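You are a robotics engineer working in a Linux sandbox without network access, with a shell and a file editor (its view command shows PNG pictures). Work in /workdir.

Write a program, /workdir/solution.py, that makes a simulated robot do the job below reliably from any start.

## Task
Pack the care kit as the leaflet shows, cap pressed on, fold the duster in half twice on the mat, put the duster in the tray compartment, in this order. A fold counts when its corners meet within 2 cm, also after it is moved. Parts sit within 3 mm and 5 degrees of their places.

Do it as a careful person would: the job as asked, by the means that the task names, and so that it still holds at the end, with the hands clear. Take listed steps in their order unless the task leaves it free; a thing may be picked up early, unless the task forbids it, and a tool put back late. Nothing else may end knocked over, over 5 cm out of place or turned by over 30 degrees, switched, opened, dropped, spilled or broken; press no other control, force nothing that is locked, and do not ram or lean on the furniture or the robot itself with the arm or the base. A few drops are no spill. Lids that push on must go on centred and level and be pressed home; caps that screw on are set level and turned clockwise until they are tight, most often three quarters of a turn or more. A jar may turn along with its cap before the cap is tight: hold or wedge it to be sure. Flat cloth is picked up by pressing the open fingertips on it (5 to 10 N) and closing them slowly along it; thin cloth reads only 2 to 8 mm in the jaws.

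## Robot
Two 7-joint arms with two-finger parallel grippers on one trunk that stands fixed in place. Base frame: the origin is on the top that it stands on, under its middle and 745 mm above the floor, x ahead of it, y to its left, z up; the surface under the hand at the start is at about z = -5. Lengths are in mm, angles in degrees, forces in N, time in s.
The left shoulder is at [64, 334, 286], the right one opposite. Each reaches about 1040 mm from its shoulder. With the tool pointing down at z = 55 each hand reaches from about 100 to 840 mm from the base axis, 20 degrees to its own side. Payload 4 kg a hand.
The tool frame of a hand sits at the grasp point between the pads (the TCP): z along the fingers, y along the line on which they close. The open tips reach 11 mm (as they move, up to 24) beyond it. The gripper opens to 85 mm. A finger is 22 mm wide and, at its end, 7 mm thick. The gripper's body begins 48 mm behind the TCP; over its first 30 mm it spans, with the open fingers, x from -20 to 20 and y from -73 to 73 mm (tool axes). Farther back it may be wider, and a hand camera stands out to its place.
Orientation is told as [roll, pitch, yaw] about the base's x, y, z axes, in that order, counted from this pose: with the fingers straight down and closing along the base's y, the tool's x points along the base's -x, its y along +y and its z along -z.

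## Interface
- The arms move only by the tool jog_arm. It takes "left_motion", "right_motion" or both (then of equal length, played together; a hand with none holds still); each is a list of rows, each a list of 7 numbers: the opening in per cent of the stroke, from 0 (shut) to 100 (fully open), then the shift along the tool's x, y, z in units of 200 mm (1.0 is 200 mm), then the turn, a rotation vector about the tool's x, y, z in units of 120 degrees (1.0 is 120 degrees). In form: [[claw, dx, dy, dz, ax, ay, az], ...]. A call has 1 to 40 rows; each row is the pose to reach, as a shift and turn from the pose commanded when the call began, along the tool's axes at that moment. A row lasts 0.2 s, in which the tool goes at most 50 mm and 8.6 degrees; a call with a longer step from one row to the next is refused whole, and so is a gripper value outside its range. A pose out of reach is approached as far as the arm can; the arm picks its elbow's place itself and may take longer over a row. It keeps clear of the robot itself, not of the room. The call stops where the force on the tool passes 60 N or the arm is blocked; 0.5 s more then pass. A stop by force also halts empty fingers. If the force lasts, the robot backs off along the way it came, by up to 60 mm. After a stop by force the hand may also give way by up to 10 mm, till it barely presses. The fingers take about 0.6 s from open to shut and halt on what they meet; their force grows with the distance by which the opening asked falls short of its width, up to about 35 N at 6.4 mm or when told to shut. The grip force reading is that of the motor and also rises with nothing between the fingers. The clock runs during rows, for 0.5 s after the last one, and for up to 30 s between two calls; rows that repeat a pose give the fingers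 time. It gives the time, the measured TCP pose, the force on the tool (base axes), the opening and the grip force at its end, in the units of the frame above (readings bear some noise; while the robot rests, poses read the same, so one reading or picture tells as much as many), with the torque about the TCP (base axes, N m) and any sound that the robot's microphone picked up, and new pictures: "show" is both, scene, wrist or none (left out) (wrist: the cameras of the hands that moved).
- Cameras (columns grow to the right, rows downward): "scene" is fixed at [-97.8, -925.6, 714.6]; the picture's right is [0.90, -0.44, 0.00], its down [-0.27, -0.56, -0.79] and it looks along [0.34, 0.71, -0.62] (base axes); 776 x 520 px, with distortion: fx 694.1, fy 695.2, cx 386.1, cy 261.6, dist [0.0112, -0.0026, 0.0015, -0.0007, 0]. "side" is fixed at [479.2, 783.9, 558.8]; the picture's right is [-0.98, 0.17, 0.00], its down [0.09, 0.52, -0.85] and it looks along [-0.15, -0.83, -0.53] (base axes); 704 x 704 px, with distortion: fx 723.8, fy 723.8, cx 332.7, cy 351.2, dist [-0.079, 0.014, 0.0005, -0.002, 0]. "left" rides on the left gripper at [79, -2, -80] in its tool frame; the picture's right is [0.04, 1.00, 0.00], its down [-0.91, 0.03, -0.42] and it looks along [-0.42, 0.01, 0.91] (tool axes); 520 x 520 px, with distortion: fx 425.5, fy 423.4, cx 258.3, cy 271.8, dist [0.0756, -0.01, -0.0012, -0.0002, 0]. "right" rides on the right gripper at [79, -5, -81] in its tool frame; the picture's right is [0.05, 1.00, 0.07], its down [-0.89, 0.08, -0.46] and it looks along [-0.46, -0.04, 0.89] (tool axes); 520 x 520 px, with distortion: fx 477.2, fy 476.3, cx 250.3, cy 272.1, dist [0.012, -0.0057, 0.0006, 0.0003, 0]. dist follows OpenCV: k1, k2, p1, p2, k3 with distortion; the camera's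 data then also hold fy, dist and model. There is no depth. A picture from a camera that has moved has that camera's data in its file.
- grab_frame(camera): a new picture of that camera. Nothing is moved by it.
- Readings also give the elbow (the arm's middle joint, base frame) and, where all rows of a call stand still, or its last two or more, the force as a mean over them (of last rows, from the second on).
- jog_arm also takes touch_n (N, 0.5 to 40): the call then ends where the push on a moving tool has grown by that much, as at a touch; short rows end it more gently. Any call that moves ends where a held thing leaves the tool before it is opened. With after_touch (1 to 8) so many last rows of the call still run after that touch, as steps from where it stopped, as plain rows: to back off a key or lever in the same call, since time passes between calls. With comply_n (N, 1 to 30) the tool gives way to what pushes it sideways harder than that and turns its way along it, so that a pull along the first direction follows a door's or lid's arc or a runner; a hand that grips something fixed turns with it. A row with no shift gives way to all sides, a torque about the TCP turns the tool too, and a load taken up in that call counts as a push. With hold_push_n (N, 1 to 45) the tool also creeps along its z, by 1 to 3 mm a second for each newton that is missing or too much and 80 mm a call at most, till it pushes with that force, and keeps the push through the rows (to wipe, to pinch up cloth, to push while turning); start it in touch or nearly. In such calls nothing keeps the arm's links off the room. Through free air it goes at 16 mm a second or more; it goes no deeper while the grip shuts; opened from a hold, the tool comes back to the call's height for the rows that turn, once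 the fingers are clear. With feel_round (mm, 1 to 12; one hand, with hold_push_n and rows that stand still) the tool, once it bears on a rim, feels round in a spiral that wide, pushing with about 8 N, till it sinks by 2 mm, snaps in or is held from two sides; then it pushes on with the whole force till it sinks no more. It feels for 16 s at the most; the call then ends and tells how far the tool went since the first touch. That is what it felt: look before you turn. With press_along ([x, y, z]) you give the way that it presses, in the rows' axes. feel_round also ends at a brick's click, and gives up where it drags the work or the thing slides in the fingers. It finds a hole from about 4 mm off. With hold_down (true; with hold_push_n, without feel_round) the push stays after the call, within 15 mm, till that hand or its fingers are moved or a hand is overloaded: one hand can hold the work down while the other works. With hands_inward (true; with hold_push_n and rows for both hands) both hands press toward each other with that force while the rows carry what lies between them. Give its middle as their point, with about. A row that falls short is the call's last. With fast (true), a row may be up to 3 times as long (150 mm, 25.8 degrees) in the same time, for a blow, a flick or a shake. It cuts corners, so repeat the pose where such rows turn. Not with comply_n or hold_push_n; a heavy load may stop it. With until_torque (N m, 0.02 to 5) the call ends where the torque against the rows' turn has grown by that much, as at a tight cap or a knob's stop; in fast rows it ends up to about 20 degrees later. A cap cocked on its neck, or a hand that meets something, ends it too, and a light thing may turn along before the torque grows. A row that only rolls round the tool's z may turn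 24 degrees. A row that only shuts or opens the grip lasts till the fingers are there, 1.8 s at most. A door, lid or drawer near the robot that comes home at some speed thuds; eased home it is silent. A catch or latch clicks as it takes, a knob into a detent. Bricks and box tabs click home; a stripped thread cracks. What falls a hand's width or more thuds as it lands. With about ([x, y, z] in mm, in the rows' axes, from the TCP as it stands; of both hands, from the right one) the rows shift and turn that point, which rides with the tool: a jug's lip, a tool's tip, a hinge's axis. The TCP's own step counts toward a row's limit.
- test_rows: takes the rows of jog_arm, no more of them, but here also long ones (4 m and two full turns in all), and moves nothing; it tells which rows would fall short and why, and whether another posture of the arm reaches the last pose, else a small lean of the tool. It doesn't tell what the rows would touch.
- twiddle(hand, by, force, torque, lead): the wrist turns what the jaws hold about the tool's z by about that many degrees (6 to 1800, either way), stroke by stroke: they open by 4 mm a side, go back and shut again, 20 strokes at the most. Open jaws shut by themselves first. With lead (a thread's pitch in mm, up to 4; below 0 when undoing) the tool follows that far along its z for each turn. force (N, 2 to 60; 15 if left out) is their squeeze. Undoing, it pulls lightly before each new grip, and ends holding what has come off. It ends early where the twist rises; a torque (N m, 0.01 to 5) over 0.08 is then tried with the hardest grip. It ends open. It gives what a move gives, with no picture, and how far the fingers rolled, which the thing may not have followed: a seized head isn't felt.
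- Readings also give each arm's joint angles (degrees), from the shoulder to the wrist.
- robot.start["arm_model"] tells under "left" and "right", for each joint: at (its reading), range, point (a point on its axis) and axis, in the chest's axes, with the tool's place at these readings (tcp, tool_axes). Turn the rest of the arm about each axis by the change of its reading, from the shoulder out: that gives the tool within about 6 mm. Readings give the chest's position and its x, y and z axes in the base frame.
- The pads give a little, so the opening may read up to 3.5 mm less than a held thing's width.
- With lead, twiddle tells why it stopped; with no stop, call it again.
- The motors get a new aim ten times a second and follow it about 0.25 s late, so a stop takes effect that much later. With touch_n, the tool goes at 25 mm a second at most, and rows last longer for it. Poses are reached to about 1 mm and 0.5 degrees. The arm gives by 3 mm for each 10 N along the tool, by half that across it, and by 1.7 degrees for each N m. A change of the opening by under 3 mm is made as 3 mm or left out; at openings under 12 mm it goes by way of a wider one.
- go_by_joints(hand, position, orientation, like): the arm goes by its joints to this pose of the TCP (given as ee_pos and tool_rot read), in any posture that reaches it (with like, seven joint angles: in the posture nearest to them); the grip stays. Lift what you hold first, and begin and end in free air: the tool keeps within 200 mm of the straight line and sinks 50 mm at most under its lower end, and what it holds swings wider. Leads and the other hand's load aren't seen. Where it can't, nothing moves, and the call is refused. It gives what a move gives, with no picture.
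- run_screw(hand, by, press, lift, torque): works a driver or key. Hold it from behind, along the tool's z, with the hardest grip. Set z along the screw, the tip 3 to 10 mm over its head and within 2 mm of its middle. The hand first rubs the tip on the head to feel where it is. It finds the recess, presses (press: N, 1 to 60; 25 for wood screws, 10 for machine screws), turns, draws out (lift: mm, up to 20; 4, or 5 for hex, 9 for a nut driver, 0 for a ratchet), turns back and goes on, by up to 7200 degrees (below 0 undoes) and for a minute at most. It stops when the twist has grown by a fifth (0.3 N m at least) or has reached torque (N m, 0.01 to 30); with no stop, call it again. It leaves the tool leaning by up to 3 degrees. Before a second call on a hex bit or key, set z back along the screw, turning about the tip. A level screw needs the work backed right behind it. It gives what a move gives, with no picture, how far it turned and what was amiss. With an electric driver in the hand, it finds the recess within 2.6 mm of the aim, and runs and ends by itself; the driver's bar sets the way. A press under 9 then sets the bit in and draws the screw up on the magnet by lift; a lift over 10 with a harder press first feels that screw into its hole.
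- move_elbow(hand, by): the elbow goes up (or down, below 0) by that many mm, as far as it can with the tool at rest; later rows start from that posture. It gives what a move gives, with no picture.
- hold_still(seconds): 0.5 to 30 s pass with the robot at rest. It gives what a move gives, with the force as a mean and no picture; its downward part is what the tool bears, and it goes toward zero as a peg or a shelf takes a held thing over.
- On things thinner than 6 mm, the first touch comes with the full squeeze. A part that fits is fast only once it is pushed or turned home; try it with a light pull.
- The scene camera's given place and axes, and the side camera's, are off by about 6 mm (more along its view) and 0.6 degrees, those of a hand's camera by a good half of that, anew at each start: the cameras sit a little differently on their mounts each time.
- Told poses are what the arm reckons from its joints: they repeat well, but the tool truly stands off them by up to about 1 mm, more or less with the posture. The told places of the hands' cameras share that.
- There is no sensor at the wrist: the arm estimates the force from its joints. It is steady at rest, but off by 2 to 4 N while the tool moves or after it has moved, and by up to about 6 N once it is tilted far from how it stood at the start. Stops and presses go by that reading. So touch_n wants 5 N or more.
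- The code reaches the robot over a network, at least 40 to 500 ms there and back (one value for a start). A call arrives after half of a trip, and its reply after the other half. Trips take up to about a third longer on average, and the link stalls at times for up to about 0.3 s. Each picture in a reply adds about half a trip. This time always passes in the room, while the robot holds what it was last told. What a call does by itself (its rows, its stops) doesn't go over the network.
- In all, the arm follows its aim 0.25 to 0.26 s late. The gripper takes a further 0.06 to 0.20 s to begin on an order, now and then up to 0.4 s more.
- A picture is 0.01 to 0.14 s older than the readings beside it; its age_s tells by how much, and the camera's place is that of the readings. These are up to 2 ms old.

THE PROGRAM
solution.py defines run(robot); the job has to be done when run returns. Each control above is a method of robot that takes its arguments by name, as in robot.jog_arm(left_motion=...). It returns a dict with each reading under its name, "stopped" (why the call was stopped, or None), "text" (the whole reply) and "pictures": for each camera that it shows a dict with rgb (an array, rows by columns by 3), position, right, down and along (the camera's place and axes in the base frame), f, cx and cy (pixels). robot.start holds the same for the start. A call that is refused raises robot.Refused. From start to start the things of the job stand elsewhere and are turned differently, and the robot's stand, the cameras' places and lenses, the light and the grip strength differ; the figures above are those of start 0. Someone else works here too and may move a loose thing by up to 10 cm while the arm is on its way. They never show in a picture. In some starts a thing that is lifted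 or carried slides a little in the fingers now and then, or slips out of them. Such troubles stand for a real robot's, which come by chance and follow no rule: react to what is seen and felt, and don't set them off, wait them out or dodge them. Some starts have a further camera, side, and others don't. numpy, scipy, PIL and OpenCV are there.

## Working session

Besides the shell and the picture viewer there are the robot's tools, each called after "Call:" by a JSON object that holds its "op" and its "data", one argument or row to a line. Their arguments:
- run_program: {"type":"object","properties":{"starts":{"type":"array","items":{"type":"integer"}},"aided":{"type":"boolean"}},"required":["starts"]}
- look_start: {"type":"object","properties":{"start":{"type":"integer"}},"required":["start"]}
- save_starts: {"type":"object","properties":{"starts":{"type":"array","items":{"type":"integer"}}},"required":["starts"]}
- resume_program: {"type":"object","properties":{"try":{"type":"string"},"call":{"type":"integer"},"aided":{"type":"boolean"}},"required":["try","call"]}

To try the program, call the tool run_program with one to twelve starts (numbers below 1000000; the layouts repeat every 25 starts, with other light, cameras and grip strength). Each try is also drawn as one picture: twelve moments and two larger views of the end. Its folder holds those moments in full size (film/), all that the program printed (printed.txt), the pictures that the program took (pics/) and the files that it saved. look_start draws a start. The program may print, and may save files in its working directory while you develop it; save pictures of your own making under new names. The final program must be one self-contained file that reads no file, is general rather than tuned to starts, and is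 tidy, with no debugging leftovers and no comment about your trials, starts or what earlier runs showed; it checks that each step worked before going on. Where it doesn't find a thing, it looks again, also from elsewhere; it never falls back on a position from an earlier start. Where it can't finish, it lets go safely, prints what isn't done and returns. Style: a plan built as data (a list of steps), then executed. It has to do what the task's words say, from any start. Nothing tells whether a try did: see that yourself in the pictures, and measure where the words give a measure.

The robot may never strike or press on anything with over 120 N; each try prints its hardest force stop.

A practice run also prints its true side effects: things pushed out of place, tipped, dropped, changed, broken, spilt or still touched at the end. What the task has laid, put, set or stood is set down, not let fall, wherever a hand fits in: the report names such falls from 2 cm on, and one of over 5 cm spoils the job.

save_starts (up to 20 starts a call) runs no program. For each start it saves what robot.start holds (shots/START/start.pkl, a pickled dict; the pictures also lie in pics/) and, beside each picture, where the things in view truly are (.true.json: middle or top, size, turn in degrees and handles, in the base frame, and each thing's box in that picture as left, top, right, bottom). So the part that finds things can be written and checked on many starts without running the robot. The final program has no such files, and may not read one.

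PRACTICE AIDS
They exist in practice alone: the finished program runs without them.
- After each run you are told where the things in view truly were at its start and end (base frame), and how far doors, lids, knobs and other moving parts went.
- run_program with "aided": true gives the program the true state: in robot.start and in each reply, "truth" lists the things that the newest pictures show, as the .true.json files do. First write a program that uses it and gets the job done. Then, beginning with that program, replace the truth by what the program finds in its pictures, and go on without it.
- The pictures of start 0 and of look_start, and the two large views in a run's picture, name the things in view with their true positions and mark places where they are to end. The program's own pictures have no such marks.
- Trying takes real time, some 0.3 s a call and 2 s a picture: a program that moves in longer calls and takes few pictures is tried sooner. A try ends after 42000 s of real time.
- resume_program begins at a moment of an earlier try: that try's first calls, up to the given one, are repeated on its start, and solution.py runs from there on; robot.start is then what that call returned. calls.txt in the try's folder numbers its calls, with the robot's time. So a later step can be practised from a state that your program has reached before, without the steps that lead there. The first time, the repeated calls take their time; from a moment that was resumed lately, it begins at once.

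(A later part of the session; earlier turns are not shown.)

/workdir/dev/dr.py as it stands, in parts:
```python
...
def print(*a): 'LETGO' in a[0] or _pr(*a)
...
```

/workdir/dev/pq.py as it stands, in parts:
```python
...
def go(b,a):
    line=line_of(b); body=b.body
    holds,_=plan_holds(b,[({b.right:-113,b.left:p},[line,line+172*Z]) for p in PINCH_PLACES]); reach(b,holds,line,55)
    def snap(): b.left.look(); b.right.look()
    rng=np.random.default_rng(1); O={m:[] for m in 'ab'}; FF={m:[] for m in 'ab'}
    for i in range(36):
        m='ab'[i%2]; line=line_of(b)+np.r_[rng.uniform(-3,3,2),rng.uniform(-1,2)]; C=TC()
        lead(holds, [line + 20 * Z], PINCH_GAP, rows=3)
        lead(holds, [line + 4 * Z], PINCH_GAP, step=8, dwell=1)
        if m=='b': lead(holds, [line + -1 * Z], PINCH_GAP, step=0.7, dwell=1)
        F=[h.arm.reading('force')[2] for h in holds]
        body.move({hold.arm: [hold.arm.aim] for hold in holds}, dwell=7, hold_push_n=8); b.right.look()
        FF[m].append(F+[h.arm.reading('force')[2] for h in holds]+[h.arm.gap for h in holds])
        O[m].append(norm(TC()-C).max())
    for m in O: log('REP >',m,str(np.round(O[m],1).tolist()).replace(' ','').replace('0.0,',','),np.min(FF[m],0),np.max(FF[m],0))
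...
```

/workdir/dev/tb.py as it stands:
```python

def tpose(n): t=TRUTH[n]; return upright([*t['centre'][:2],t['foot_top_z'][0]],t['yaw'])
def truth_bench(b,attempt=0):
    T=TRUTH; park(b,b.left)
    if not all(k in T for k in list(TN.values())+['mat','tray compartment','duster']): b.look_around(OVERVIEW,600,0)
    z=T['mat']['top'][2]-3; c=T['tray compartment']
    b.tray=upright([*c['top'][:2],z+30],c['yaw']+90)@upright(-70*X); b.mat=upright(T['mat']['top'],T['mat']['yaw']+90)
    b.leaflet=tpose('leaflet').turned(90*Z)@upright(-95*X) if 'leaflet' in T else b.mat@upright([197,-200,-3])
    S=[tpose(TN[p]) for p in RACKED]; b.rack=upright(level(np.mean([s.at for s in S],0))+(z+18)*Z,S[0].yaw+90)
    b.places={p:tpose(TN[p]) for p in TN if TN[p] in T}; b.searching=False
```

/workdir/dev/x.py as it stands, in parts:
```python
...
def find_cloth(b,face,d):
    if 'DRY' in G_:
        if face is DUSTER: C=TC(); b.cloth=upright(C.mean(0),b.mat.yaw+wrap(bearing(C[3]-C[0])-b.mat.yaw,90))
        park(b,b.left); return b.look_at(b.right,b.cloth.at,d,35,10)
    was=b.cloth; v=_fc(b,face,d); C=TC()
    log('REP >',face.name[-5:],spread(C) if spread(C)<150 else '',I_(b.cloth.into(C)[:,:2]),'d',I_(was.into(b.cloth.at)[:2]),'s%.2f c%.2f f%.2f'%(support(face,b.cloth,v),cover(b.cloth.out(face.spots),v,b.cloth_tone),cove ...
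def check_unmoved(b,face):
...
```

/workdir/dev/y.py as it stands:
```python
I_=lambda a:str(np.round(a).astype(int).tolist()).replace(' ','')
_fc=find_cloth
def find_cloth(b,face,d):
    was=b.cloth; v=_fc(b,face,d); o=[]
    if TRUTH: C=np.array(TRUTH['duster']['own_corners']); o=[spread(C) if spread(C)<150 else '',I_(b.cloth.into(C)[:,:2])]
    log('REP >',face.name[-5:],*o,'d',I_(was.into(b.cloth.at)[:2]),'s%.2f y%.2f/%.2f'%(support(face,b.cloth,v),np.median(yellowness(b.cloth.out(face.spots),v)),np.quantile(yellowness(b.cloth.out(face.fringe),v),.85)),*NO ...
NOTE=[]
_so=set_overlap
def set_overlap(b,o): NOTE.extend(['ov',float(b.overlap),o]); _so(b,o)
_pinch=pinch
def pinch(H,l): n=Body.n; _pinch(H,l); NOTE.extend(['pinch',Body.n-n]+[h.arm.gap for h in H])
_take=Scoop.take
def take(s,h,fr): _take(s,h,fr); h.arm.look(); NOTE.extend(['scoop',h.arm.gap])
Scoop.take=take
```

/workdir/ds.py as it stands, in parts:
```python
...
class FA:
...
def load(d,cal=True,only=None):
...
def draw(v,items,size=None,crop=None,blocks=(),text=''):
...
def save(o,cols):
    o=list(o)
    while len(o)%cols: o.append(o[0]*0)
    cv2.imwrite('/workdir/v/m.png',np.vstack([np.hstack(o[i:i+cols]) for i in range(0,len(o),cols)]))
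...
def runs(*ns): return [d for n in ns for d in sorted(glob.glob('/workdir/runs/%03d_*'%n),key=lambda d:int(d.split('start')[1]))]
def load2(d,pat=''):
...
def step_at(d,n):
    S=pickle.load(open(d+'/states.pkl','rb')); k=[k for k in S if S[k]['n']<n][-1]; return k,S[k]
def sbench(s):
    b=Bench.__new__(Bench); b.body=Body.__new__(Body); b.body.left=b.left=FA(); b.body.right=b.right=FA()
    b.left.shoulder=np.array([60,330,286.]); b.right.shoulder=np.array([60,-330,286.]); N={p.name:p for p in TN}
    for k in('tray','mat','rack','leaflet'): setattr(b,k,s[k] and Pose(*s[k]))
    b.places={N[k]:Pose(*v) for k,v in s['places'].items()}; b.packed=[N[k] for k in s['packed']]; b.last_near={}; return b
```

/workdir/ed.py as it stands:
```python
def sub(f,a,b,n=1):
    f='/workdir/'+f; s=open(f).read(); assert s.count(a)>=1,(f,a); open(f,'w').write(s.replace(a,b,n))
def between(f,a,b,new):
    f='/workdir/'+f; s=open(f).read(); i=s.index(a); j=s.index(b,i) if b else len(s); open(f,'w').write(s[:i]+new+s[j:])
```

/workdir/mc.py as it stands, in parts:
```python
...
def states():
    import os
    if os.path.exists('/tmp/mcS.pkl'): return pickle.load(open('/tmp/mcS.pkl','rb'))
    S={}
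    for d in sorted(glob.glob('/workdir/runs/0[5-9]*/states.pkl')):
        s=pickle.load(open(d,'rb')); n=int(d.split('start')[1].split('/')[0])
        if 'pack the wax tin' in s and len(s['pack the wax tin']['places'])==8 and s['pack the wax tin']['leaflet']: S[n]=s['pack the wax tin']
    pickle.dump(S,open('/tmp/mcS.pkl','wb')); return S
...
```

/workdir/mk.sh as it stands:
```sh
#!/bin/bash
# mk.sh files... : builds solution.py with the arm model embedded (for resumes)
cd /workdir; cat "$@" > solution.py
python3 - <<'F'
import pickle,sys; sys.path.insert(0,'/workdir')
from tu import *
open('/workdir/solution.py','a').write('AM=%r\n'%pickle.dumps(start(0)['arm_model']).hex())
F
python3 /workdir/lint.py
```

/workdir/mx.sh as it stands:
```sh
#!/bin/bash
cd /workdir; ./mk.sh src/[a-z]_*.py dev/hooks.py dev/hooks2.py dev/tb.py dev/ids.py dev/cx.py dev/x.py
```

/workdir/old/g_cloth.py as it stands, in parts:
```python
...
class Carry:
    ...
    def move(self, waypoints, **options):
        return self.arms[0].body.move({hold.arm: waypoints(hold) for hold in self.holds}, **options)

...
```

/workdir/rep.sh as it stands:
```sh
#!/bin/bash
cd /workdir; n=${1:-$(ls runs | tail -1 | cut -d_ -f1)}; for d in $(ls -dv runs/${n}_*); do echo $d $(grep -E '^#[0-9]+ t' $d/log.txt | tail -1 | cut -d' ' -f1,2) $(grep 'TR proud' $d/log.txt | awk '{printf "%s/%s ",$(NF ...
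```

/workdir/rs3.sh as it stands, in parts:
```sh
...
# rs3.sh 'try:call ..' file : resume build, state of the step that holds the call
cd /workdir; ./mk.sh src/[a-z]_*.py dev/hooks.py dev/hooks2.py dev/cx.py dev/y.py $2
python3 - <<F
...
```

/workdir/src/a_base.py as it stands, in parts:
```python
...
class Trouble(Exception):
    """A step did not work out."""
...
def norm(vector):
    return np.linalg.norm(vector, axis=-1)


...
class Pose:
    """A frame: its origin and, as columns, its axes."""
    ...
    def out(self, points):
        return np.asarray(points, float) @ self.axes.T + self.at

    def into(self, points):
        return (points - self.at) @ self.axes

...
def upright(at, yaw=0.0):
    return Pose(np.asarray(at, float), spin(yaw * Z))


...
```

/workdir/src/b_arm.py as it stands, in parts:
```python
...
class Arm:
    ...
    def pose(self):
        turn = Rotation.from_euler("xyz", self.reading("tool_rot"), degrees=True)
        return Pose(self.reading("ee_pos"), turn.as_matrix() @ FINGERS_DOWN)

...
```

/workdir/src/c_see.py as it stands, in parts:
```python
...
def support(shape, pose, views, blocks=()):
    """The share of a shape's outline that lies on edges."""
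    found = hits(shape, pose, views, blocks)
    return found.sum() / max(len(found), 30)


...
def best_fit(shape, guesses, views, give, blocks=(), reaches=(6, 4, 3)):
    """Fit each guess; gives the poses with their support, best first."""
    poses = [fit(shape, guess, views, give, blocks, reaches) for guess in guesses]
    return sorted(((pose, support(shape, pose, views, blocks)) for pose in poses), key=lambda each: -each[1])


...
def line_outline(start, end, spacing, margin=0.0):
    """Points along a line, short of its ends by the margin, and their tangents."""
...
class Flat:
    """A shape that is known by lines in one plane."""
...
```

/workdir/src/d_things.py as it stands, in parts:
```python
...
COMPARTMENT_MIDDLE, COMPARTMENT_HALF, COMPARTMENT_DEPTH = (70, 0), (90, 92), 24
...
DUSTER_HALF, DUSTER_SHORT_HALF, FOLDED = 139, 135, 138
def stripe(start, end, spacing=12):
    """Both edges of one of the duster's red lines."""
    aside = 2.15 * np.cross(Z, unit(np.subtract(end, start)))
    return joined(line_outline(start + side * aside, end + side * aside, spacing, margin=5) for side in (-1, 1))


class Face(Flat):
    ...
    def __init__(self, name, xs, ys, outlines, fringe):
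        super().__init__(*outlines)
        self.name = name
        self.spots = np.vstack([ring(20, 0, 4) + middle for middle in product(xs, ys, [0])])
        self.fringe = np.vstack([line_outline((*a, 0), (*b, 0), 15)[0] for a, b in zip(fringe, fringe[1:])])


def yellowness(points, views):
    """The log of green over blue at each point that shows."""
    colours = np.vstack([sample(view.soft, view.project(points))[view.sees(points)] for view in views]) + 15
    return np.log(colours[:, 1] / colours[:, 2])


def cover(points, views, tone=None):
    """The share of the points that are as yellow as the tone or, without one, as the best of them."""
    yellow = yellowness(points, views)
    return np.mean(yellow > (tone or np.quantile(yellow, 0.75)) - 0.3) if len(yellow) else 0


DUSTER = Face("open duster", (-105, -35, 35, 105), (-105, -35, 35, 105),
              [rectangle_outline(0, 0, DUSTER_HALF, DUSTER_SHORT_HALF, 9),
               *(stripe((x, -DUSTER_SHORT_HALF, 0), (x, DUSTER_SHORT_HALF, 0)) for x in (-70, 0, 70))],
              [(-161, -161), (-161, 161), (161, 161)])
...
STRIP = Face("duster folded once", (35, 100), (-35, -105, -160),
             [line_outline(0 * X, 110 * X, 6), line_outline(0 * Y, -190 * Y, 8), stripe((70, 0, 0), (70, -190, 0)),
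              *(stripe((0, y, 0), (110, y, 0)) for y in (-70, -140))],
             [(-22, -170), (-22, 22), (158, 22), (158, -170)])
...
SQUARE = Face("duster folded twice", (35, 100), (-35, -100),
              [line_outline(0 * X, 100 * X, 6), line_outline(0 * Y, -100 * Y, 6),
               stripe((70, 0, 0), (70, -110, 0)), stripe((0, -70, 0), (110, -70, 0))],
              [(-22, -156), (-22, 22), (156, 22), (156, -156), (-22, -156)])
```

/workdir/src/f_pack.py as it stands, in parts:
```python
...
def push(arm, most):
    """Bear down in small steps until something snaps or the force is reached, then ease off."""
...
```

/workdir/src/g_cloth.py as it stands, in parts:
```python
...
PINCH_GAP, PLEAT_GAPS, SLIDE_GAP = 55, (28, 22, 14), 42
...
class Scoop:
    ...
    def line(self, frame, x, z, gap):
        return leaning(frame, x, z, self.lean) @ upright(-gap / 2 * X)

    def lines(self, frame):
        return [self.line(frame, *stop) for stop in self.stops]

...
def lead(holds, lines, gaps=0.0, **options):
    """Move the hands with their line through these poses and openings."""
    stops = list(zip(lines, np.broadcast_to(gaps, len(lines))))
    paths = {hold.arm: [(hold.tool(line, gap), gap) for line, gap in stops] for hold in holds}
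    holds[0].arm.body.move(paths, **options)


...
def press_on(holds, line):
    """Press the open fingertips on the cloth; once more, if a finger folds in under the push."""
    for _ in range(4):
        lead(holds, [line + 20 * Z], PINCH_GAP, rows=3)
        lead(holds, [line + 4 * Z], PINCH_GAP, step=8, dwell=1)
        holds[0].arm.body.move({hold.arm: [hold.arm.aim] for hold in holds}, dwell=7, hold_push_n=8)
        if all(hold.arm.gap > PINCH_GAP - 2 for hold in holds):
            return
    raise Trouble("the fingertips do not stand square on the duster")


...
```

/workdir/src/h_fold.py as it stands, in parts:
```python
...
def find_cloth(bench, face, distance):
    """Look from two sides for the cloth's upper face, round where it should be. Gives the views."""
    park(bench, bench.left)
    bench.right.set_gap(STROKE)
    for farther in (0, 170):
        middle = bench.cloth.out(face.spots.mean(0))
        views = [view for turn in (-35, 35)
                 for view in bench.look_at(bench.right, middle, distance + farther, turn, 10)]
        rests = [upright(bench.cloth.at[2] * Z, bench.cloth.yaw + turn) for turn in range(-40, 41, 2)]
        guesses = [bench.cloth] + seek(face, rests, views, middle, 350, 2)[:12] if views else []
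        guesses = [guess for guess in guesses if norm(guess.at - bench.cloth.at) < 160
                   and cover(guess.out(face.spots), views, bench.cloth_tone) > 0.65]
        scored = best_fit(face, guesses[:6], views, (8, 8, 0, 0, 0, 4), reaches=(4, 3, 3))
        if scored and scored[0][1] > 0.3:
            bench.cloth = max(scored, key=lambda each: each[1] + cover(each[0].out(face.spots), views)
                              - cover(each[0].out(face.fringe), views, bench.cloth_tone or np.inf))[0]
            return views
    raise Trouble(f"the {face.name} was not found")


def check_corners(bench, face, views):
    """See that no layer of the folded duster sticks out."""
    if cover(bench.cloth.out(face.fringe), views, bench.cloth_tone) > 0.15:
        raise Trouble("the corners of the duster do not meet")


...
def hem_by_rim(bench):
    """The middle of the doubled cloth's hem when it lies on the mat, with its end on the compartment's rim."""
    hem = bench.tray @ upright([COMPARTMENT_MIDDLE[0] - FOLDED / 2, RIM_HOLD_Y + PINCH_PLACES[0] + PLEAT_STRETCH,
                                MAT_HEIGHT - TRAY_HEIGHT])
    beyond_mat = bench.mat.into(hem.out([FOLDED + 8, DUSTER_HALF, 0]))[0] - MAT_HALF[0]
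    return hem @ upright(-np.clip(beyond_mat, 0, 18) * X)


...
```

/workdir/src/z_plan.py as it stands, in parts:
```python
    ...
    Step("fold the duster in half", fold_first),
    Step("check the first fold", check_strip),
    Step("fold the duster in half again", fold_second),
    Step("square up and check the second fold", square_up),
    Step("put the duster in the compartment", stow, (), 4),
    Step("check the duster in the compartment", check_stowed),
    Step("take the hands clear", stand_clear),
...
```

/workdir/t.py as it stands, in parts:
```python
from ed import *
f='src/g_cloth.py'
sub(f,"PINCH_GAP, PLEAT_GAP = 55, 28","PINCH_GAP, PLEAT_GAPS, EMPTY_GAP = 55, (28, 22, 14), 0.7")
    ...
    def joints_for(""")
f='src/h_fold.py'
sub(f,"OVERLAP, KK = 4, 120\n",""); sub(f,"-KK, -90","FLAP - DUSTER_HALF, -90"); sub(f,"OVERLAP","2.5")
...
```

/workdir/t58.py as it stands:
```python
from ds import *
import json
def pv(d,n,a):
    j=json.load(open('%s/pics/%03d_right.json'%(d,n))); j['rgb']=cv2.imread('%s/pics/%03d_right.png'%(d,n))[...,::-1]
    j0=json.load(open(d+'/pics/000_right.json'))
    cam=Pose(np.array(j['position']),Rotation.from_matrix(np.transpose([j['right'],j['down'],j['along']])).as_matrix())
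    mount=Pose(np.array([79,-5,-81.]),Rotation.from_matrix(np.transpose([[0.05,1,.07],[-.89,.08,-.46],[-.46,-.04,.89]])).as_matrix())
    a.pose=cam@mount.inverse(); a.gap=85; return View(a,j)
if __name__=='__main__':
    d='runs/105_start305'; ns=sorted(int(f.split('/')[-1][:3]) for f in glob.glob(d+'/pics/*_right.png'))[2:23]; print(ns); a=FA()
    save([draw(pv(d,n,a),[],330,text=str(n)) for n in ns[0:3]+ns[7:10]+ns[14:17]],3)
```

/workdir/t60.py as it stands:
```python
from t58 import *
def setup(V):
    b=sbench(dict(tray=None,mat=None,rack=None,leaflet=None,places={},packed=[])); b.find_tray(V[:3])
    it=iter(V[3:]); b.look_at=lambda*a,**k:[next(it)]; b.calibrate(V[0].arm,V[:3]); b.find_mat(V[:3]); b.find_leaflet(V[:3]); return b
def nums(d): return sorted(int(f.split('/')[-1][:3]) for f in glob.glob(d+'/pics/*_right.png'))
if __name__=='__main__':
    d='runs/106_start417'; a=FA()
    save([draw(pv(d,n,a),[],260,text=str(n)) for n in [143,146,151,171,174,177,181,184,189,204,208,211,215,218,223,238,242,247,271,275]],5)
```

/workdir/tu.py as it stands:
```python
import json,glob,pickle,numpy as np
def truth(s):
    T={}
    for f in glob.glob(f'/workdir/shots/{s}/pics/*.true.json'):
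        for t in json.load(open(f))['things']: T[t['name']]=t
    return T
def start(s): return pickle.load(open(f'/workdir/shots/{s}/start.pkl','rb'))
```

```bash
cd /workdir && export OMP_NUM_THREADS=1 && cat > t64.py <<'E'
from ds import *
SIDE_LINE=Flat(stripe(-30*Y,24*Y,3))
def drawn(view,line,place):
    r=[]
    for side in(-1,1):
        guesses=[line@upright([side*x,np.sign(place)*110,1]) for x in range(38,76,2)]
        p,s=best_fit(SIDE_LINE,guesses,[view],(2,0,0,0,0,4))[0]; r.append((p,s,70-side*line.into(p.at)[0]))
    return r
o=[]
def one(name,VV,line):
    R=[drawn(v,line,113 if v.e['hand']=='left' else -113) for v in VV]
    print(name,[[(round(x[2]),round(x[1],2)) for x in r] for r in R]); return [draw(v,[(SIDE_LINE,x[0]) for x in r],250) for v,r in zip(VV,R)]
for d in runs(114,115):
    V=[v for v in load2(d) if 'snap' in v.tag]; L=pickle.load(open(d+'/lines.pkl','rb'))
    for i,l in enumerate(L[:3]): im=one(d[-10:]+str(i),V[2*i:2*i+2],Pose(l[1],l[2])); o+=im if i==0 and d.endswith('t5') else []
for n,i in((110,4),(116,2),(118,2)):
    V=[v for v in load2(runs(n)[0]) if 'snap' in v.tag]; o+=one(n,V[i:i+2],upright([358.5,204.7,-5.5],10.5))
save(o,6)
E
python3 t64.py | sed 's/np.float64//g'
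```

```text
114_start00 [[(17, (0.44)), (9, (0.45))], [(17, (0.33)), (4, (0.49))]]
114_start01 [[(18, (0.44)), (14, (0.38))], [(17, (0.38)), (9, (0.44))]]
114_start02 [[(20, (0.45)), (17, (0.36))], [(18, (0.22)), (8, (0.35))]]
114_start50 [[(17, (0.42)), (8, (0.49))], [(13, (0.33)), (7, (0.42))]]
114_start51 [[(22, (0.41)), (17, (0.35))], [(17, (0.48)), (3, (0.43))]]
114_start52 [[(31, (0.23)), (24, (0.28))], [(19, (0.51)), (5, (0.37))]]
14_start120 [[(10, (0.56)), (6, (0.45))], [(18, (0.36)), (5, (0.36))]]
14_start121 [[(15, (0.6)), (11, (0.4))], [(22, (0.4)), (2, (0.38))]]
14_start122 [[(18, (0.6)), (13, (0.5))], [(23, (0.37)), (10, (0.34))]]
4_start4190 [[(18, (0.47)), (7, (0.44))], [(10, (0.49)), (10, (0.37))]]
4_start4191 [[(23, (0.46)), (17, (0.38))], [(16, (0.52)), (11, (0.23))]]
4_start4192 [[(12, (0.09)), (25, (0.36))], [(19, (0.58)), (18, (0.46))]]
115_start00 [[(17, (0.46)), (10, (0.45))], [(14, (0.37)), (7, (0.46))]]
115_start01 [[(14, (0.51)), (8, (0.42))], [(15, (0.31)), (0, (0.38))]]
115_start02 [[(12, (0.21)), (10, (0.42))], [(18, (0.34)), (1, (0.44))]]
115_start50 [[(15, (0.31)), (5, (0.47))], [(13, (0.28)), (5, (0.39))]]
115_start51 [[(15, (0.24)), (13, (0.41))], [(15, (0.27)), (0, (0.41))]]
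115_start52 [[(14, (0.13)), (12, (0.36))], [(18, (0.44)), (2, (0.43))]]
5_start4190 [[(17, (0.51)), (6, (0.38))], [(11, (0.4)), (7, (0.19))]]
5_start4191 [[(24, (0.41)), (6, (0.38))], [(17, (0.52)), (20, (0.08))]]
5_start4192 [[(9, (0.48)), (6, (0.37))], [(13, (0.44)), (9, (0.16))]]
110 [[(22, (0.41)), (17, (0.43))], [(10, (0.5)), (14, (0.29))]]
116 [[(27, (0.24)), (20, (0.41))], [(11, (0.49)), (11, (0.34))]]
118 [[(19, (0.25)), (17, (0.48))], [(6, (0.49)), (11, (0.19))]]
```

View /workdir/v/m.png

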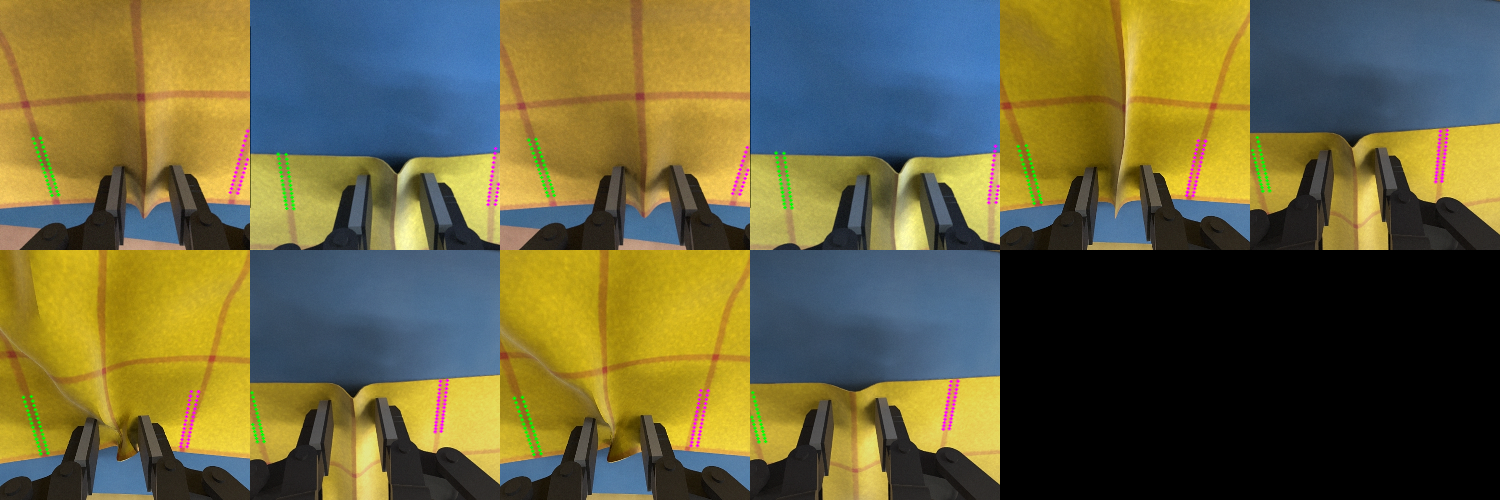

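```bash
cd /workdir && python3 - <<'E'
from ed import *
sub('dev/pq.py','''        lead(holds, [line + 4 * Z], PINCH_GAP, step=8, dwell=1)
        if m=='b': lead(holds, [line + -1 * Z], PINCH_GAP, step=0.7, dwell=1)
''','''        lead(holds, [line + 7 * Z], PINCH_GAP, step=8, dwell=1)
        for h in holds if m=='b' else []: lead([h], [line + -1 * Z], PINCH_GAP, step=0.6, touch_n=5)
        z=[h.arm.pose.at[2] for h in holds]
''')
sub('dev/pq.py',"dwell=7, hold_push_n=8)","dwell=7, hold_push_n=8 if m=='a' else 6.5)")
sub('dev/pq.py',"+[h.arm.gap for h in holds])","+[h.arm.gap for h in holds]+[a-h.arm.pose.at[2] for a,h in zip(z,holds)])")
sub('dev/pq.py',"m='ab'[i%2]","m='ba'[i//18]")
E
./mk.sh src/[a-z]_*.py dev/hooks.py dev/hooks2.py dev/tb.py dev/pq.py
```

```text
(no output)
```

Call:
{"op": "run_program", "data": {
  "starts": [419,0,12,5],
  "aided": true
}}

```text
start 419: the program ran to its end; ended at 306 s after 191 calls; force stops 0; side effects: ck duster is still touched; picture: runs/120_start419/film.png
truly, at the start (base frame, mm): small wax tin middle [415.0, -424.0, 5.0], turned 115.0 degrees; cork block middle [595.0, -327.0, 8.0], turned -140.0 degrees; oil bottle middle [173.0, -186.0, 33.0], turned -149.0 degrees; wax brush middle [275.0, -368.0, 40.0], turned -87.0 degrees; beech wax stick middle [425.0, -359.0, 25.0], turned -87.0 degrees; walnut wax stick middle [325.0, -365.0, 25.0], turned -87.0 degrees; white wax stick middle [375.0, -362.0, 25.0], turned -87.0 degrees; bottle cap middle [131.0, -292.0, 0.0], turned 50.0 degrees; duster middle [356.0, 206.0, -4.0], its own corners [[195.0, 313.0, -5.0], [244.0, 47.0, -5.0], [517.0, 96.0, -5.0], [469.0, 363.0, -5.0]], 99% lying open; mat top [366.0, 188.0, -6.0], turned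 -87.0 degrees; tray compartment top [460.0, -106.0, -3.0], turned -86.0 degrees; leaflet middle [669.0, -17.0, 124.0], turned -87.0 degrees; wooden tray middle [390.0, -112.0, 6.0], turned -86.0 degrees
truly, at the end (base frame, mm): small wax tin middle [415.0, -424.0, 5.0], turned 115.0 degrees; cork block middle [595.0, -327.0, 8.0], turned -140.0 degrees; oil bottle middle [173.0, -186.0, 33.0], turned -149.0 degrees; wax brush middle [275.0, -368.0, 40.0], turned -87.0 degrees; beech wax stick middle [425.0, -359.0, 25.0], turned -87.0 degrees; walnut wax stick middle [325.0, -365.0, 25.0], turned -87.0 degrees; white wax stick middle [375.0, -362.0, 25.0], turned -87.0 degrees; bottle cap middle [131.0, -292.0, 0.0], turned 50.0 degrees; duster middle [356.0, 206.0, -4.0], its own corners [[196.0, 314.0, -5.0], [244.0, 47.0, -5.0], [517.0, 96.0, -5.0], [469.0, 363.0, -5.0]], 99% lying open; mat top [366.0, 188.0, -6.0], turned -87.0 degrees; tray compartment top [460.0, -106.0, -3.0], turned -86.0 degrees; wooden tray middle [390.0, -112.0, 6.0], turned -86.0 degrees; leaflet middle [669.0, -17.0, 124.0], turned -87.0 degrees

start 0: the program ran to its end; ended at 300 s after 191 calls; force stops 0; side effects: ck duster is still touched; picture: runs/120_start0/film.png
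truly, at the start (base frame, mm): small wax tin middle [188.0, -312.0, 9.0], turned 12.0 degrees; cork block middle [263.0, -353.0, 12.0], turned -151.0 degrees; oil bottle middle [489.0, -401.0, 37.0], turned 14.0 degrees; wax brush middle [296.0, -426.0, 44.0], turned -85.0 degrees; beech wax stick middle [396.0, -418.0, 29.0], turned -85.0 degrees; walnut wax stick middle [446.0, -413.0, 29.0], turned -85.0 degrees; white wax stick middle [346.0, -422.0, 29.0], turned -85.0 degrees; bottle cap middle [341.0, -558.0, 4.0], turned 50.0 degrees; duster middle [384.0, 146.0, 0.0], its own corners [[222.0, 251.0, -1.0], [274.0, -15.0, -1.0], [547.0, 39.0, -1.0], [495.0, 305.0, -1.0]], 99% lying open; mat top [373.0, 133.0, -2.0], turned -85.0 degrees; tray compartment top [469.0, -162.0, 1.0], turned -82.0 degrees; wooden tray middle [400.0, -171.0, 10.0], turned -82.0 degrees; leaflet middle [680.0, -34.0, 128.0], turned -85.0 degrees
truly, at the end (base frame, mm): small wax tin middle [188.0, -312.0, 9.0], turned 12.0 degrees; cork block middle [263.0, -353.0, 12.0], turned -151.0 degrees; oil bottle middle [489.0, -401.0, 37.0], turned 14.0 degrees; wax brush middle [296.0, -426.0, 44.0], turned -85.0 degrees; beech wax stick middle [396.0, -418.0, 29.0], turned -85.0 degrees; walnut wax stick middle [446.0, -413.0, 29.0], turned -85.0 degrees; white wax stick middle [346.0, -422.0, 29.0], turned -85.0 degrees; bottle cap middle [341.0, -558.0, 4.0], turned 50.0 degrees; duster middle [384.0, 146.0, 0.0], its own corners [[222.0, 251.0, -1.0], [274.0, -15.0, -1.0], [547.0, 38.0, -1.0], [495.0, 305.0, -1.0]], 99% lying open; mat top [373.0, 133.0, -2.0], turned -85.0 degrees; tray compartment top [469.0, -162.0, 1.0], turned -82.0 degrees; wooden tray middle [400.0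, -171.0, 10.0], turned -82.0 degrees; leaflet middle [680.0, -34.0, 128.0], turned -85.0 degrees

start 12: the program ran to its end; ended at 308 s after 191 calls; force stops 0; side effects: ck duster is still touched; picture: runs/120_start12/film.png
truly, at the start (base frame, mm): small wax tin middle [677.0, -493.0, 12.0], turned -166.0 degrees; cork block middle [428.0, -532.0, 15.0], turned -44.0 degrees; oil bottle middle [730.0, -245.0, 40.0], turned -137.0 degrees; wax brush middle [602.0, -433.0, 47.0], turned -43.0 degrees; beech wax stick middle [670.0, -360.0, 32.0], turned -43.0 degrees; walnut wax stick middle [636.0, -396.0, 32.0], turned -43.0 degrees; white wax stick middle [568.0, -470.0, 32.0], turned -43.0 degrees; bottle cap middle [778.0, -207.0, 7.0], turned -150.0 degrees; duster middle [266.0, -37.0, 2.0], its own corners [[75.0, -70.0, 2.0], [293.0, -229.0, 2.0], [458.0, -6.0, 2.0], [239.0, 155.0, 2.0]], 99% lying open; mat top [248.0, -6.0, 1.0], turned -43.0 degrees; tray compartment top [532.0, -177.0, 4.0], turned -41.0 degrees; leaflet middle [598.0, 72.0, 131.0], turned -43.0 degrees; wooden tray middle [485.0, -230.0, 13.0], turned -41.0 degrees
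truly, at the end (base frame, mm): small wax tin middle [677.0, -493.0, 12.0], turned -166.0 degrees; cork block middle [428.0, -532.0, 15.0], turned -44.0 degrees; oil bottle middle [730.0, -245.0, 40.0], turned -137.0 degrees; wax brush middle [602.0, -433.0, 47.0], turned -43.0 degrees; beech wax stick middle [670.0, -360.0, 32.0], turned -43.0 degrees; walnut wax stick middle [636.0, -396.0, 32.0], turned -43.0 degrees; white wax stick middle [568.0, -470.0, 32.0], turned -43.0 degrees; bottle cap middle [778.0, -207.0, 7.0], turned -150.0 degrees; duster middle [266.0, -37.0, 2.0], its own corners [[75.0, -70.0, 2.0], [293.0, -229.0, 2.0], [458.0, -6.0, 2.0], [239.0, 155.0, 2.0]], 99% lying open; mat top [248.0, -6.0, 1.0], turned -43.0 degrees; tray compartment top [532.0, -177.0, 4.0], turned -41.0 degrees; wooden tray middle [485.0, -230.0, 13.0], turned -41.0 degrees; leaflet middle [598.0, 72.0, 131.0], turned -43.0 degrees

start 5: the program ran to its end; ended at 343 s after 192 calls; force stops 0; side effects: ck duster is still touched; picture: runs/120_start5/film.png
truly, at the start (base frame, mm): small wax tin middle [502.0, -208.0, 12.0], turned 178.0 degrees; cork block middle [349.0, -372.0, 15.0], turned -129.0 degrees; oil bottle middle [574.0, -225.0, 40.0], turned 164.0 degrees; wax brush middle [331.0, -317.0, 47.0], turned -84.0 degrees; beech wax stick middle [381.0, -312.0, 32.0], turned -84.0 degrees; walnut wax stick middle [282.0, -322.0, 32.0], turned -84.0 degrees; white wax stick middle [431.0, -306.0, 32.0], turned -84.0 degrees; bottle cap middle [258.0, -371.0, 6.0], turned 93.0 degrees; duster middle [331.0, 259.0, 2.0], its own corners [[161.0, 352.0, 1.0], [233.0, 91.0, 1.0], [501.0, 165.0, 1.0], [429.0, 427.0, 1.0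]], 99% lying open; mat top [346.0, 238.0, 1.0], turned -84.0 degrees; tray compartment top [446.0, -64.0, 4.0], turned -81.0 degrees; leaflet middle [660.0, 66.0, 131.0], turned -84.0 degrees; wooden tray middle [377.0, -75.0, 13.0], turned -81.0 degrees
truly, at the end (base frame, mm): small wax tin middle [502.0, -208.0, 12.0], turned 178.0 degrees; cork block middle [349.0, -372.0, 15.0], turned -129.0 degrees; oil bottle middle [574.0, -225.0, 40.0], turned 164.0 degrees; wax brush middle [331.0, -317.0, 47.0], turned -84.0 degrees; beech wax stick middle [381.0, -312.0, 32.0], turned -84.0 degrees; walnut wax stick middle [282.0, -322.0, 32.0], turned -84.0 degrees; white wax stick middle [431.0, -306.0, 32.0], turned -84.0 degrees; bottle cap middle [258.0, -371.0, 6.0], turned 93.0 degrees; duster middle [331.0, 259.0, 2.0], its own corners [[161.0, 352.0, 1.0], [233.0, 91.0, 1.0], [501.0, 165.0, 1.0], [428.0, 427.0, 1.0]], 99% lying open; mat top [346.0, 238.0, 1.0], turned -84.0 degrees; tray compartment top [446.0, -64.0, 4.0], turned -81.0 degrees; wooden tray middle [377.0, -75.0, 13.0], turned -81.0 degrees; leaflet middle [660.0, 66.0, 131.0], turned -84.0 degrees
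```

```bash
cd /workdir && ./rep.sh 120 260
```

```text
runs/120_start0 #190 t300.2
> a [,,1.0,1.0,,1.0,,,,,,,,,,,,0.0] [-0.6, -0.8, 7.3, 6.1, 55.5, 55.5, 0.4, 2.0] [1.7, 2.0, 9.1, 9.3, 56.0, 56.0, 4.0, 4.6]
> b [,,,,,,,,,,,,,,,,,0.0] [-0.1, -0.8, 5.5, 5.2, 55.2, 55.5, 0.3, 0.2] [2.5, 1.8, 7.8, 8.1, 56.0, 56.0, 0.5, 0.5]
runs/120_start5 #191 t342.2
> a [,,,,,,,1.0,1.0,,,,,,,,,1.0] [-0.8, -0.5, 6.9, 6.5, 55.7, 55.7, 0.5, 2.8] [1.3, 2.6, 8.9, 9.8, 55.9, 55.9, 3.7, 6.4]
> b [,,,,,,,,,,,,,,,,,0.0] [-1.1, 0.5, 5.8, 4.9, 55.2, 55.7, 0.2, 0.0] [2.3, 3.5, 7.6, 8.9, 55.7, 55.7, 0.4, 0.3]
runs/120_start12 #190 t307.4
> a [,,,,,,,,,,,,,,,,,0.0] [0.2, 0.6, 6.8, 6.3, 55.6, 55.2, 1.4, 2.7] [2.3, 2.3, 9.6, 10.2, 56.0, 56.0, 5.2, 5.3]
> b [,,,,,,,,,,,,,,,,,0.0] [0.1, 1.0, 5.0, 5.0, 55.6, 55.6, 0.3, 0.1] [3.1, 2.9, 8.0, 9.2, 55.6, 55.6, 0.4, 0.3]
runs/120_start419 #190 t306.3
> a [1.4,,,,,,,,,,,,,,,,,0.0] [-0.2, -0.5, 7.0, 7.2, 55.1, 55.1, 0.6, 2.1] [4.1, 3.4, 8.5, 9.2, 55.7, 56.0, 4.5, 5.1]
> b [,,,,,,,,,,,,,,,,,0.0] [1.4, -0.7, 5.6, 4.7, 55.1, 55.7, 0.2, 0.2] [4.1, 2.0, 7.7, 8.4, 55.7, 56.0, 0.5, 0.6]
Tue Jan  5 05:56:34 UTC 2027
```

```bash
cd /workdir && export OMP_NUM_THREADS=1 && python3 - <<'E'
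from ed import *
sub('src/g_cloth.py','''    """Press the open fingertips on the cloth; once more, if a finger folds in under the push."""
    for _ in range(4):
        lead(holds, [line + 20 * Z], PINCH_GAP, rows=3)
        lead(holds, [line + 4 * Z], PINCH_GAP, step=8, dwell=1)
        holds[0].arm.body.move({hold.arm: [hold.arm.aim] for hold in holds}, dwell=7, hold_push_n=8)
''','''    """Feel for the cloth with the open fingertips and press gently; once more, if a finger folds in."""
    for _ in range(4):
        lead(holds, [line + 20 * Z], PINCH_GAP, rows=3)
        lead(holds, [line + 7 * Z], PINCH_GAP, step=8, dwell=1)
        for hold in holds:
            lead([hold], [line + -1 * Z], PINCH_GAP, step=0.6, touch_n=5)
        holds[0].arm.body.move({hold.arm: [hold.arm.aim] for hold in holds}, dwell=7, hold_push_n=7)
''')
E
cat > t65.py <<'E'
from t60 import *
d='runs/106_start419'; a=FA(); N=nums(d); print(N[-22:])
save([draw(pv(d,n,a),[],200,text=str(n)) for n in N[-28:]],7)
E
python3 t65.py
```

```text
[459, 466, 487, 490, 495, 503, 511, 514, 519, 528, 539, 542, 547, 556, 567, 570, 575, 584, 597, 601, 607, 610]
```

View /workdir/v/m.png

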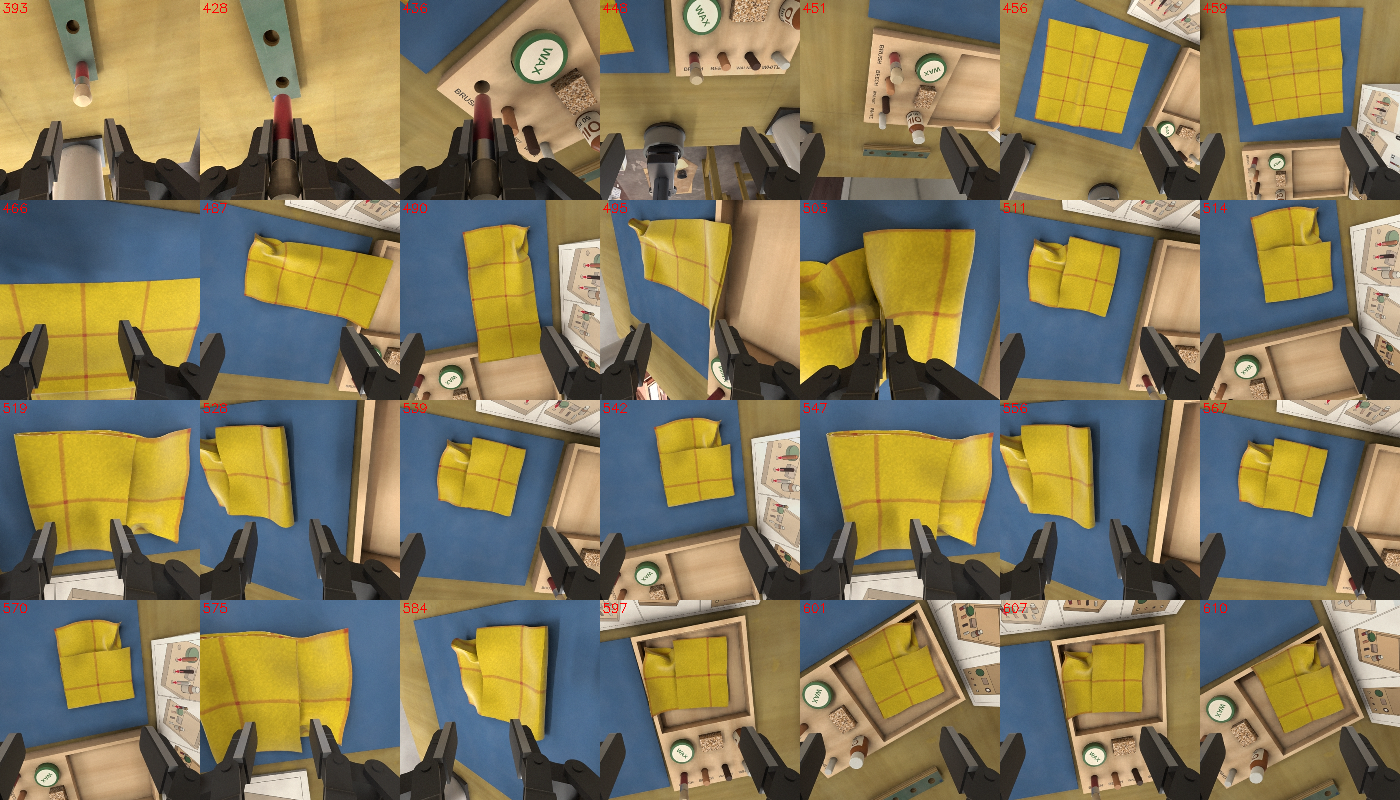

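```bash
cd /workdir && export OMP_NUM_THREADS=1 && cat > t65.py <<'E'
from t60 import *
import ds
d='runs/106_start419'; a=FA(); N=nums(d)
b=setup([pv(d,n,a) for n in N[2:9]]); b.cloth_tone=None; ds.park=lambda*a:0; b.right.set_gap=lambda*a:0
o=[]
def fc(face,ns):
    V=[pv(d,n,a) for n in ns]; import itertools; it=itertools.cycle(V); b.look_at=lambda*a,**k:[next(it)]; was=b.cloth
    find_cloth(b,face,330); b.cloth_tone=b.cloth_tone or np.median(yellowness(b.cloth.out(DUSTER.spots), V))
    print(face.name,was.into(b.cloth.at),round(b.cloth.yaw-was.yaw),'s %.2f c %.2f f %.2f tone %.2f'%(support(face,b.cloth,V),cover(b.cloth.out(face.spots),V,b.cloth_tone),cover(b.cloth.out(face.fringe),V,b.cloth_tone),b.cloth_tone), np.sort(yellowness(b.cloth.out(face.fringe),V))[-24::3])
    o.append(draw(V[0],[(face,b.cloth),(Flat((face.fringe,face.fringe)),b.cloth)],330))
b.cloth=b.mat+Z; fc(DUSTER,(456,459))
b.cloth=hem_by_rim(b) @ upright([-3, DUSTER_HALF, 2]); fc(STRIP,(487,490))
b.cloth=b.cloth+3*Z; fc(SQUARE,(511,514))
b.cloth=b.tray @ upright([COMPARTMENT_MIDDLE[0], FOLDED / 2, -COMPARTMENT_DEPTH], -90)@ upright([0, -FOLDED / 2, 5], 90); fc(SQUARE,(597,601)); fc(SQUARE,(607,610))
save(o[1:],4)
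E
python3 t65.py
```

```text
open duster [-6.86 17.25  0.  ] 7 s 0.62 c 1.00 f 0.00 tone 1.26 [-0.23 -0.18 -0.01  0.12  0.4   0.42  0.43  0.44]
duster folded once [ 15.41 -58.37   0.  ] -4 s 0.50 c 0.96 f 0.14 tone 1.26 [-0.19 -0.16  0.39  0.68  0.91  1.19  1.24  1.29]
duster folded twice [-0.18  1.46  0.  ] -1 s 0.63 c 0.75 f 0.14 tone 1.26 [-0.21 -0.17  0.04  0.8   1.15  1.19  1.24  1.29]
duster folded twice [24.06 39.49  0.  ] -8 s 0.43 c 0.88 f 0.20 tone 1.26 [0.39 0.4  1.16 1.25 1.27 1.28 1.29 1.31]
duster folded twice [-6.63  1.18  0.  ] 7 s 0.51 c 0.81 f 0.19 tone 1.26 [0.42 0.45 1.08 1.27 1.28 1.32 1.32 1.34]
```

View /workdir/v/m.png

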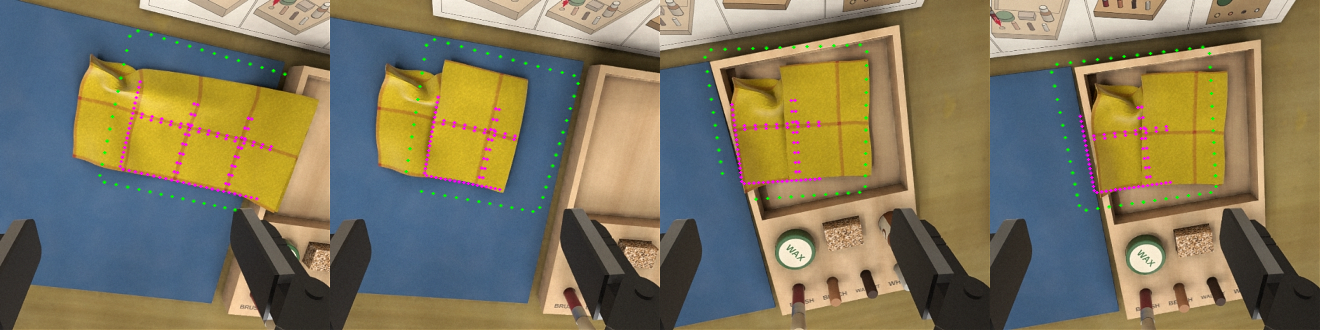

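```bash
cd /workdir && export OMP_NUM_THREADS=1 && python3 - <<'E'
from ed import *
sub('src/d_things.py','''        self.fringe = np.vstack([line_outline((*a, 0), (*b, 0), 15)[0] for a, b in zip(fringe, fringe[1:])])
''','''        self.fringe = [line_outline((*a, 0), (*b, 0), 10)[0] for a, b in zip(fringe, fringe[1:])]

    def overhang(self, pose, views, tone):
        """The share of the fringe that has cloth on it, on the worst side."""
        return max(cover(pose.out(side), views, tone or np.inf) for side in self.fringe)
''')
sub('src/d_things.py','''    return np.mean(yellow > (tone or np.quantile(yellow, 0.75)) - 0.3) if len(yellow) else 0
''','''    return np.mean(yellow > (tone or np.quantile(yellow, 0.75)) - 0.3) if len(yellow) > 8 else 0
''')
sub('src/h_fold.py','''                              - cover(each[0].out(face.fringe), views, bench.cloth_tone or np.inf))[0]''','''                              - face.overhang(each[0], views, bench.cloth_tone))[0]''')
sub('src/h_fold.py','''    if cover(bench.cloth.out(face.fringe), views, bench.cloth_tone) > 0.15:''','''    if face.overhang(bench.cloth, views, bench.cloth_tone) > 0.4:''')
sub('dev/y.py',"np.quantile(yellowness(b.cloth.out(face.fringe),v),.85)","face.overhang(b.cloth,v,b.cloth_tone)")
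sub('dev/x.py',"cover(b.cloth.out(face.fringe),v,b.cloth_tone or 9)","face.overhang(b.cloth,v,b.cloth_tone)")
sub('t65.py',"cover(b.cloth.out(face.fringe),V,b.cloth_tone),b.cloth_tone), np.sort(yellowness(b.cloth.out(face.fringe),V))[-24::3])","face.overhang(b.cloth,V,b.cloth_tone),b.cloth_tone))")
sub('t65.py',"Flat((face.fringe,face.fringe))","Flat(*zip(face.fringe,face.fringe))")
E
python3 t65.py; cat > t66.py <<'E'
from ds import *
import ds,itertools
from multiprocessing import Pool
ds.park=lambda*a:0
def f(d):
    try: V=load2(d,'find_cloth'); S=pickle.load(open(d+'/states.pkl','rb'))
    except Exception: return
    o=[]
    for name,face in(('check the first fold',STRIP),('square up and check the second fold',SQUARE),('check the duster in the compartment',SQUARE)):
        s=S.get(name)
        if not s or not s.get('tone'): continue
        W=[v for v in V if v.n>s['n']][:2]
        if len(W)<2: continue
        b=sbench(s); was=b.cloth=Pose(*s['cloth']); b.cloth_tone=s['tone']; b.right.set_gap=lambda*a:0; it=itertools.cycle(W); b.look_at=lambda*a,**k:[next(it)]
        try: find_cloth(b,face,330); o.append('%d/%.2f'%(norm(was.at-b.cloth.at),face.overhang(b.cloth,W,b.cloth_tone)))
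        except Trouble: o.append('X')
    return o and d[14:].replace('start','')+' '+' '.join(o).replace('/0.00','')
print('; '.join(filter(None,Pool(6).map(f,runs(*range(70,105))))))
E
python3 t66.py
```

```text
open duster [-6.86 17.25  0.  ] 7 s 0.62 c 1.00 f 0.00 tone 1.26
duster folded once [22.23  8.72  0.  ] -5 s 0.41 c 0.90 f 0.00 tone 1.26
duster folded twice [ -1.12 -65.91   0.  ] -1 s 0.63 c 0.75 f 0.63 tone 1.26
duster folded twice [21.32 21.39  0.  ] -8 s 0.16 c 0.94 f 0.00 tone 1.26
duster folded twice [0.51 2.99 0.  ] -1 s 0.21 c 0.94 f 0.00 tone 1.26
098_72 2 1 11; 098_78 3 0 10; 098_79 1 0 5; 098_80 1 3 14; 098_83 2 2 12; 098_87 3 0 6
```

```bash
cd /workdir && export OMP_NUM_THREADS=1 && python3 - <<'E'
from ed import *
between('src/h_fold.py','''        scored = best_fit(face, guesses[:6]''','''    raise Trouble(f"the {face.name} was not found")''','''        scored = [(pose, share + cover(pose.out(face.spots), views) - face.overhang(pose, views, bench.cloth_tone))
                  for pose, share in best_fit(face, guesses[:6], views, (8, 8, 0, 0, 0, 4), reaches=(4, 3, 3))
                  if share > 0.3]
        if scored:
            bench.cloth = max(scored, key=lambda each: each[1])[0]
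            return views
''')
E
sed -n 18,42p src/h_fold.py; python3 t65.py; python3 t66.py; ./mx.sh
```

```text
def find_cloth(bench, face, distance):
    """Look from two sides for the cloth's upper face, round where it should be. Gives the views."""
    park(bench, bench.left)
    bench.right.set_gap(STROKE)
    for farther in (0, 170):
        middle = bench.cloth.out(face.spots.mean(0))
        views = [view for turn in (-35, 35)
                 for view in bench.look_at(bench.right, middle, distance + farther, turn, 10)]
        rests = [upright(bench.cloth.at[2] * Z, bench.cloth.yaw + turn) for turn in range(-40, 41, 2)]
        guesses = [bench.cloth] + seek(face, rests, views, middle, 350, 2)[:12] if views else []
        guesses = [guess for guess in guesses if norm(guess.at - bench.cloth.at) < 160
                   and cover(guess.out(face.spots), views, bench.cloth_tone) > 0.65]
        scored = [(pose, share + cover(pose.out(face.spots), views) - face.overhang(pose, views, bench.cloth_tone))
                  for pose, share in best_fit(face, guesses[:6], views, (8, 8, 0, 0, 0, 4), reaches=(4, 3, 3))
                  if share > 0.3]
        if scored:
            bench.cloth = max(scored, key=lambda each: each[1])[0]
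            return views
    raise Trouble(f"the {face.name} was not found")


def check_corners(bench, face, views):
    """See that no layer of the folded duster sticks out."""
    if face.overhang(bench.cloth, views, bench.cloth_tone) > 0.4:
open duster [-6.86 17.25  0.  ] 7 s 0.62 c 1.00 f 0.00 tone 1.26
duster folded once [22.23  8.72  0.  ] -5 s 0.41 c 0.90 f 0.00 tone 1.26
duster folded twice [ -1.12 -65.91   0.  ] -1 s 0.63 c 0.75 f 0.63 tone 1.26
duster folded twice [ 13.23 -15.99   0.  ] -6 s 0.49 c 0.75 f 0.64 tone 1.26
duster folded twice [-0.23 -0.22  0.  ] 0 s 0.49 c 0.75 f 0.64 tone 1.26
098_72 2 1 11; 098_78 3 0 10; 098_79 1 0 5; 098_80 1 3 14; 098_83 2 2 12; 098_87 3 0 6
```

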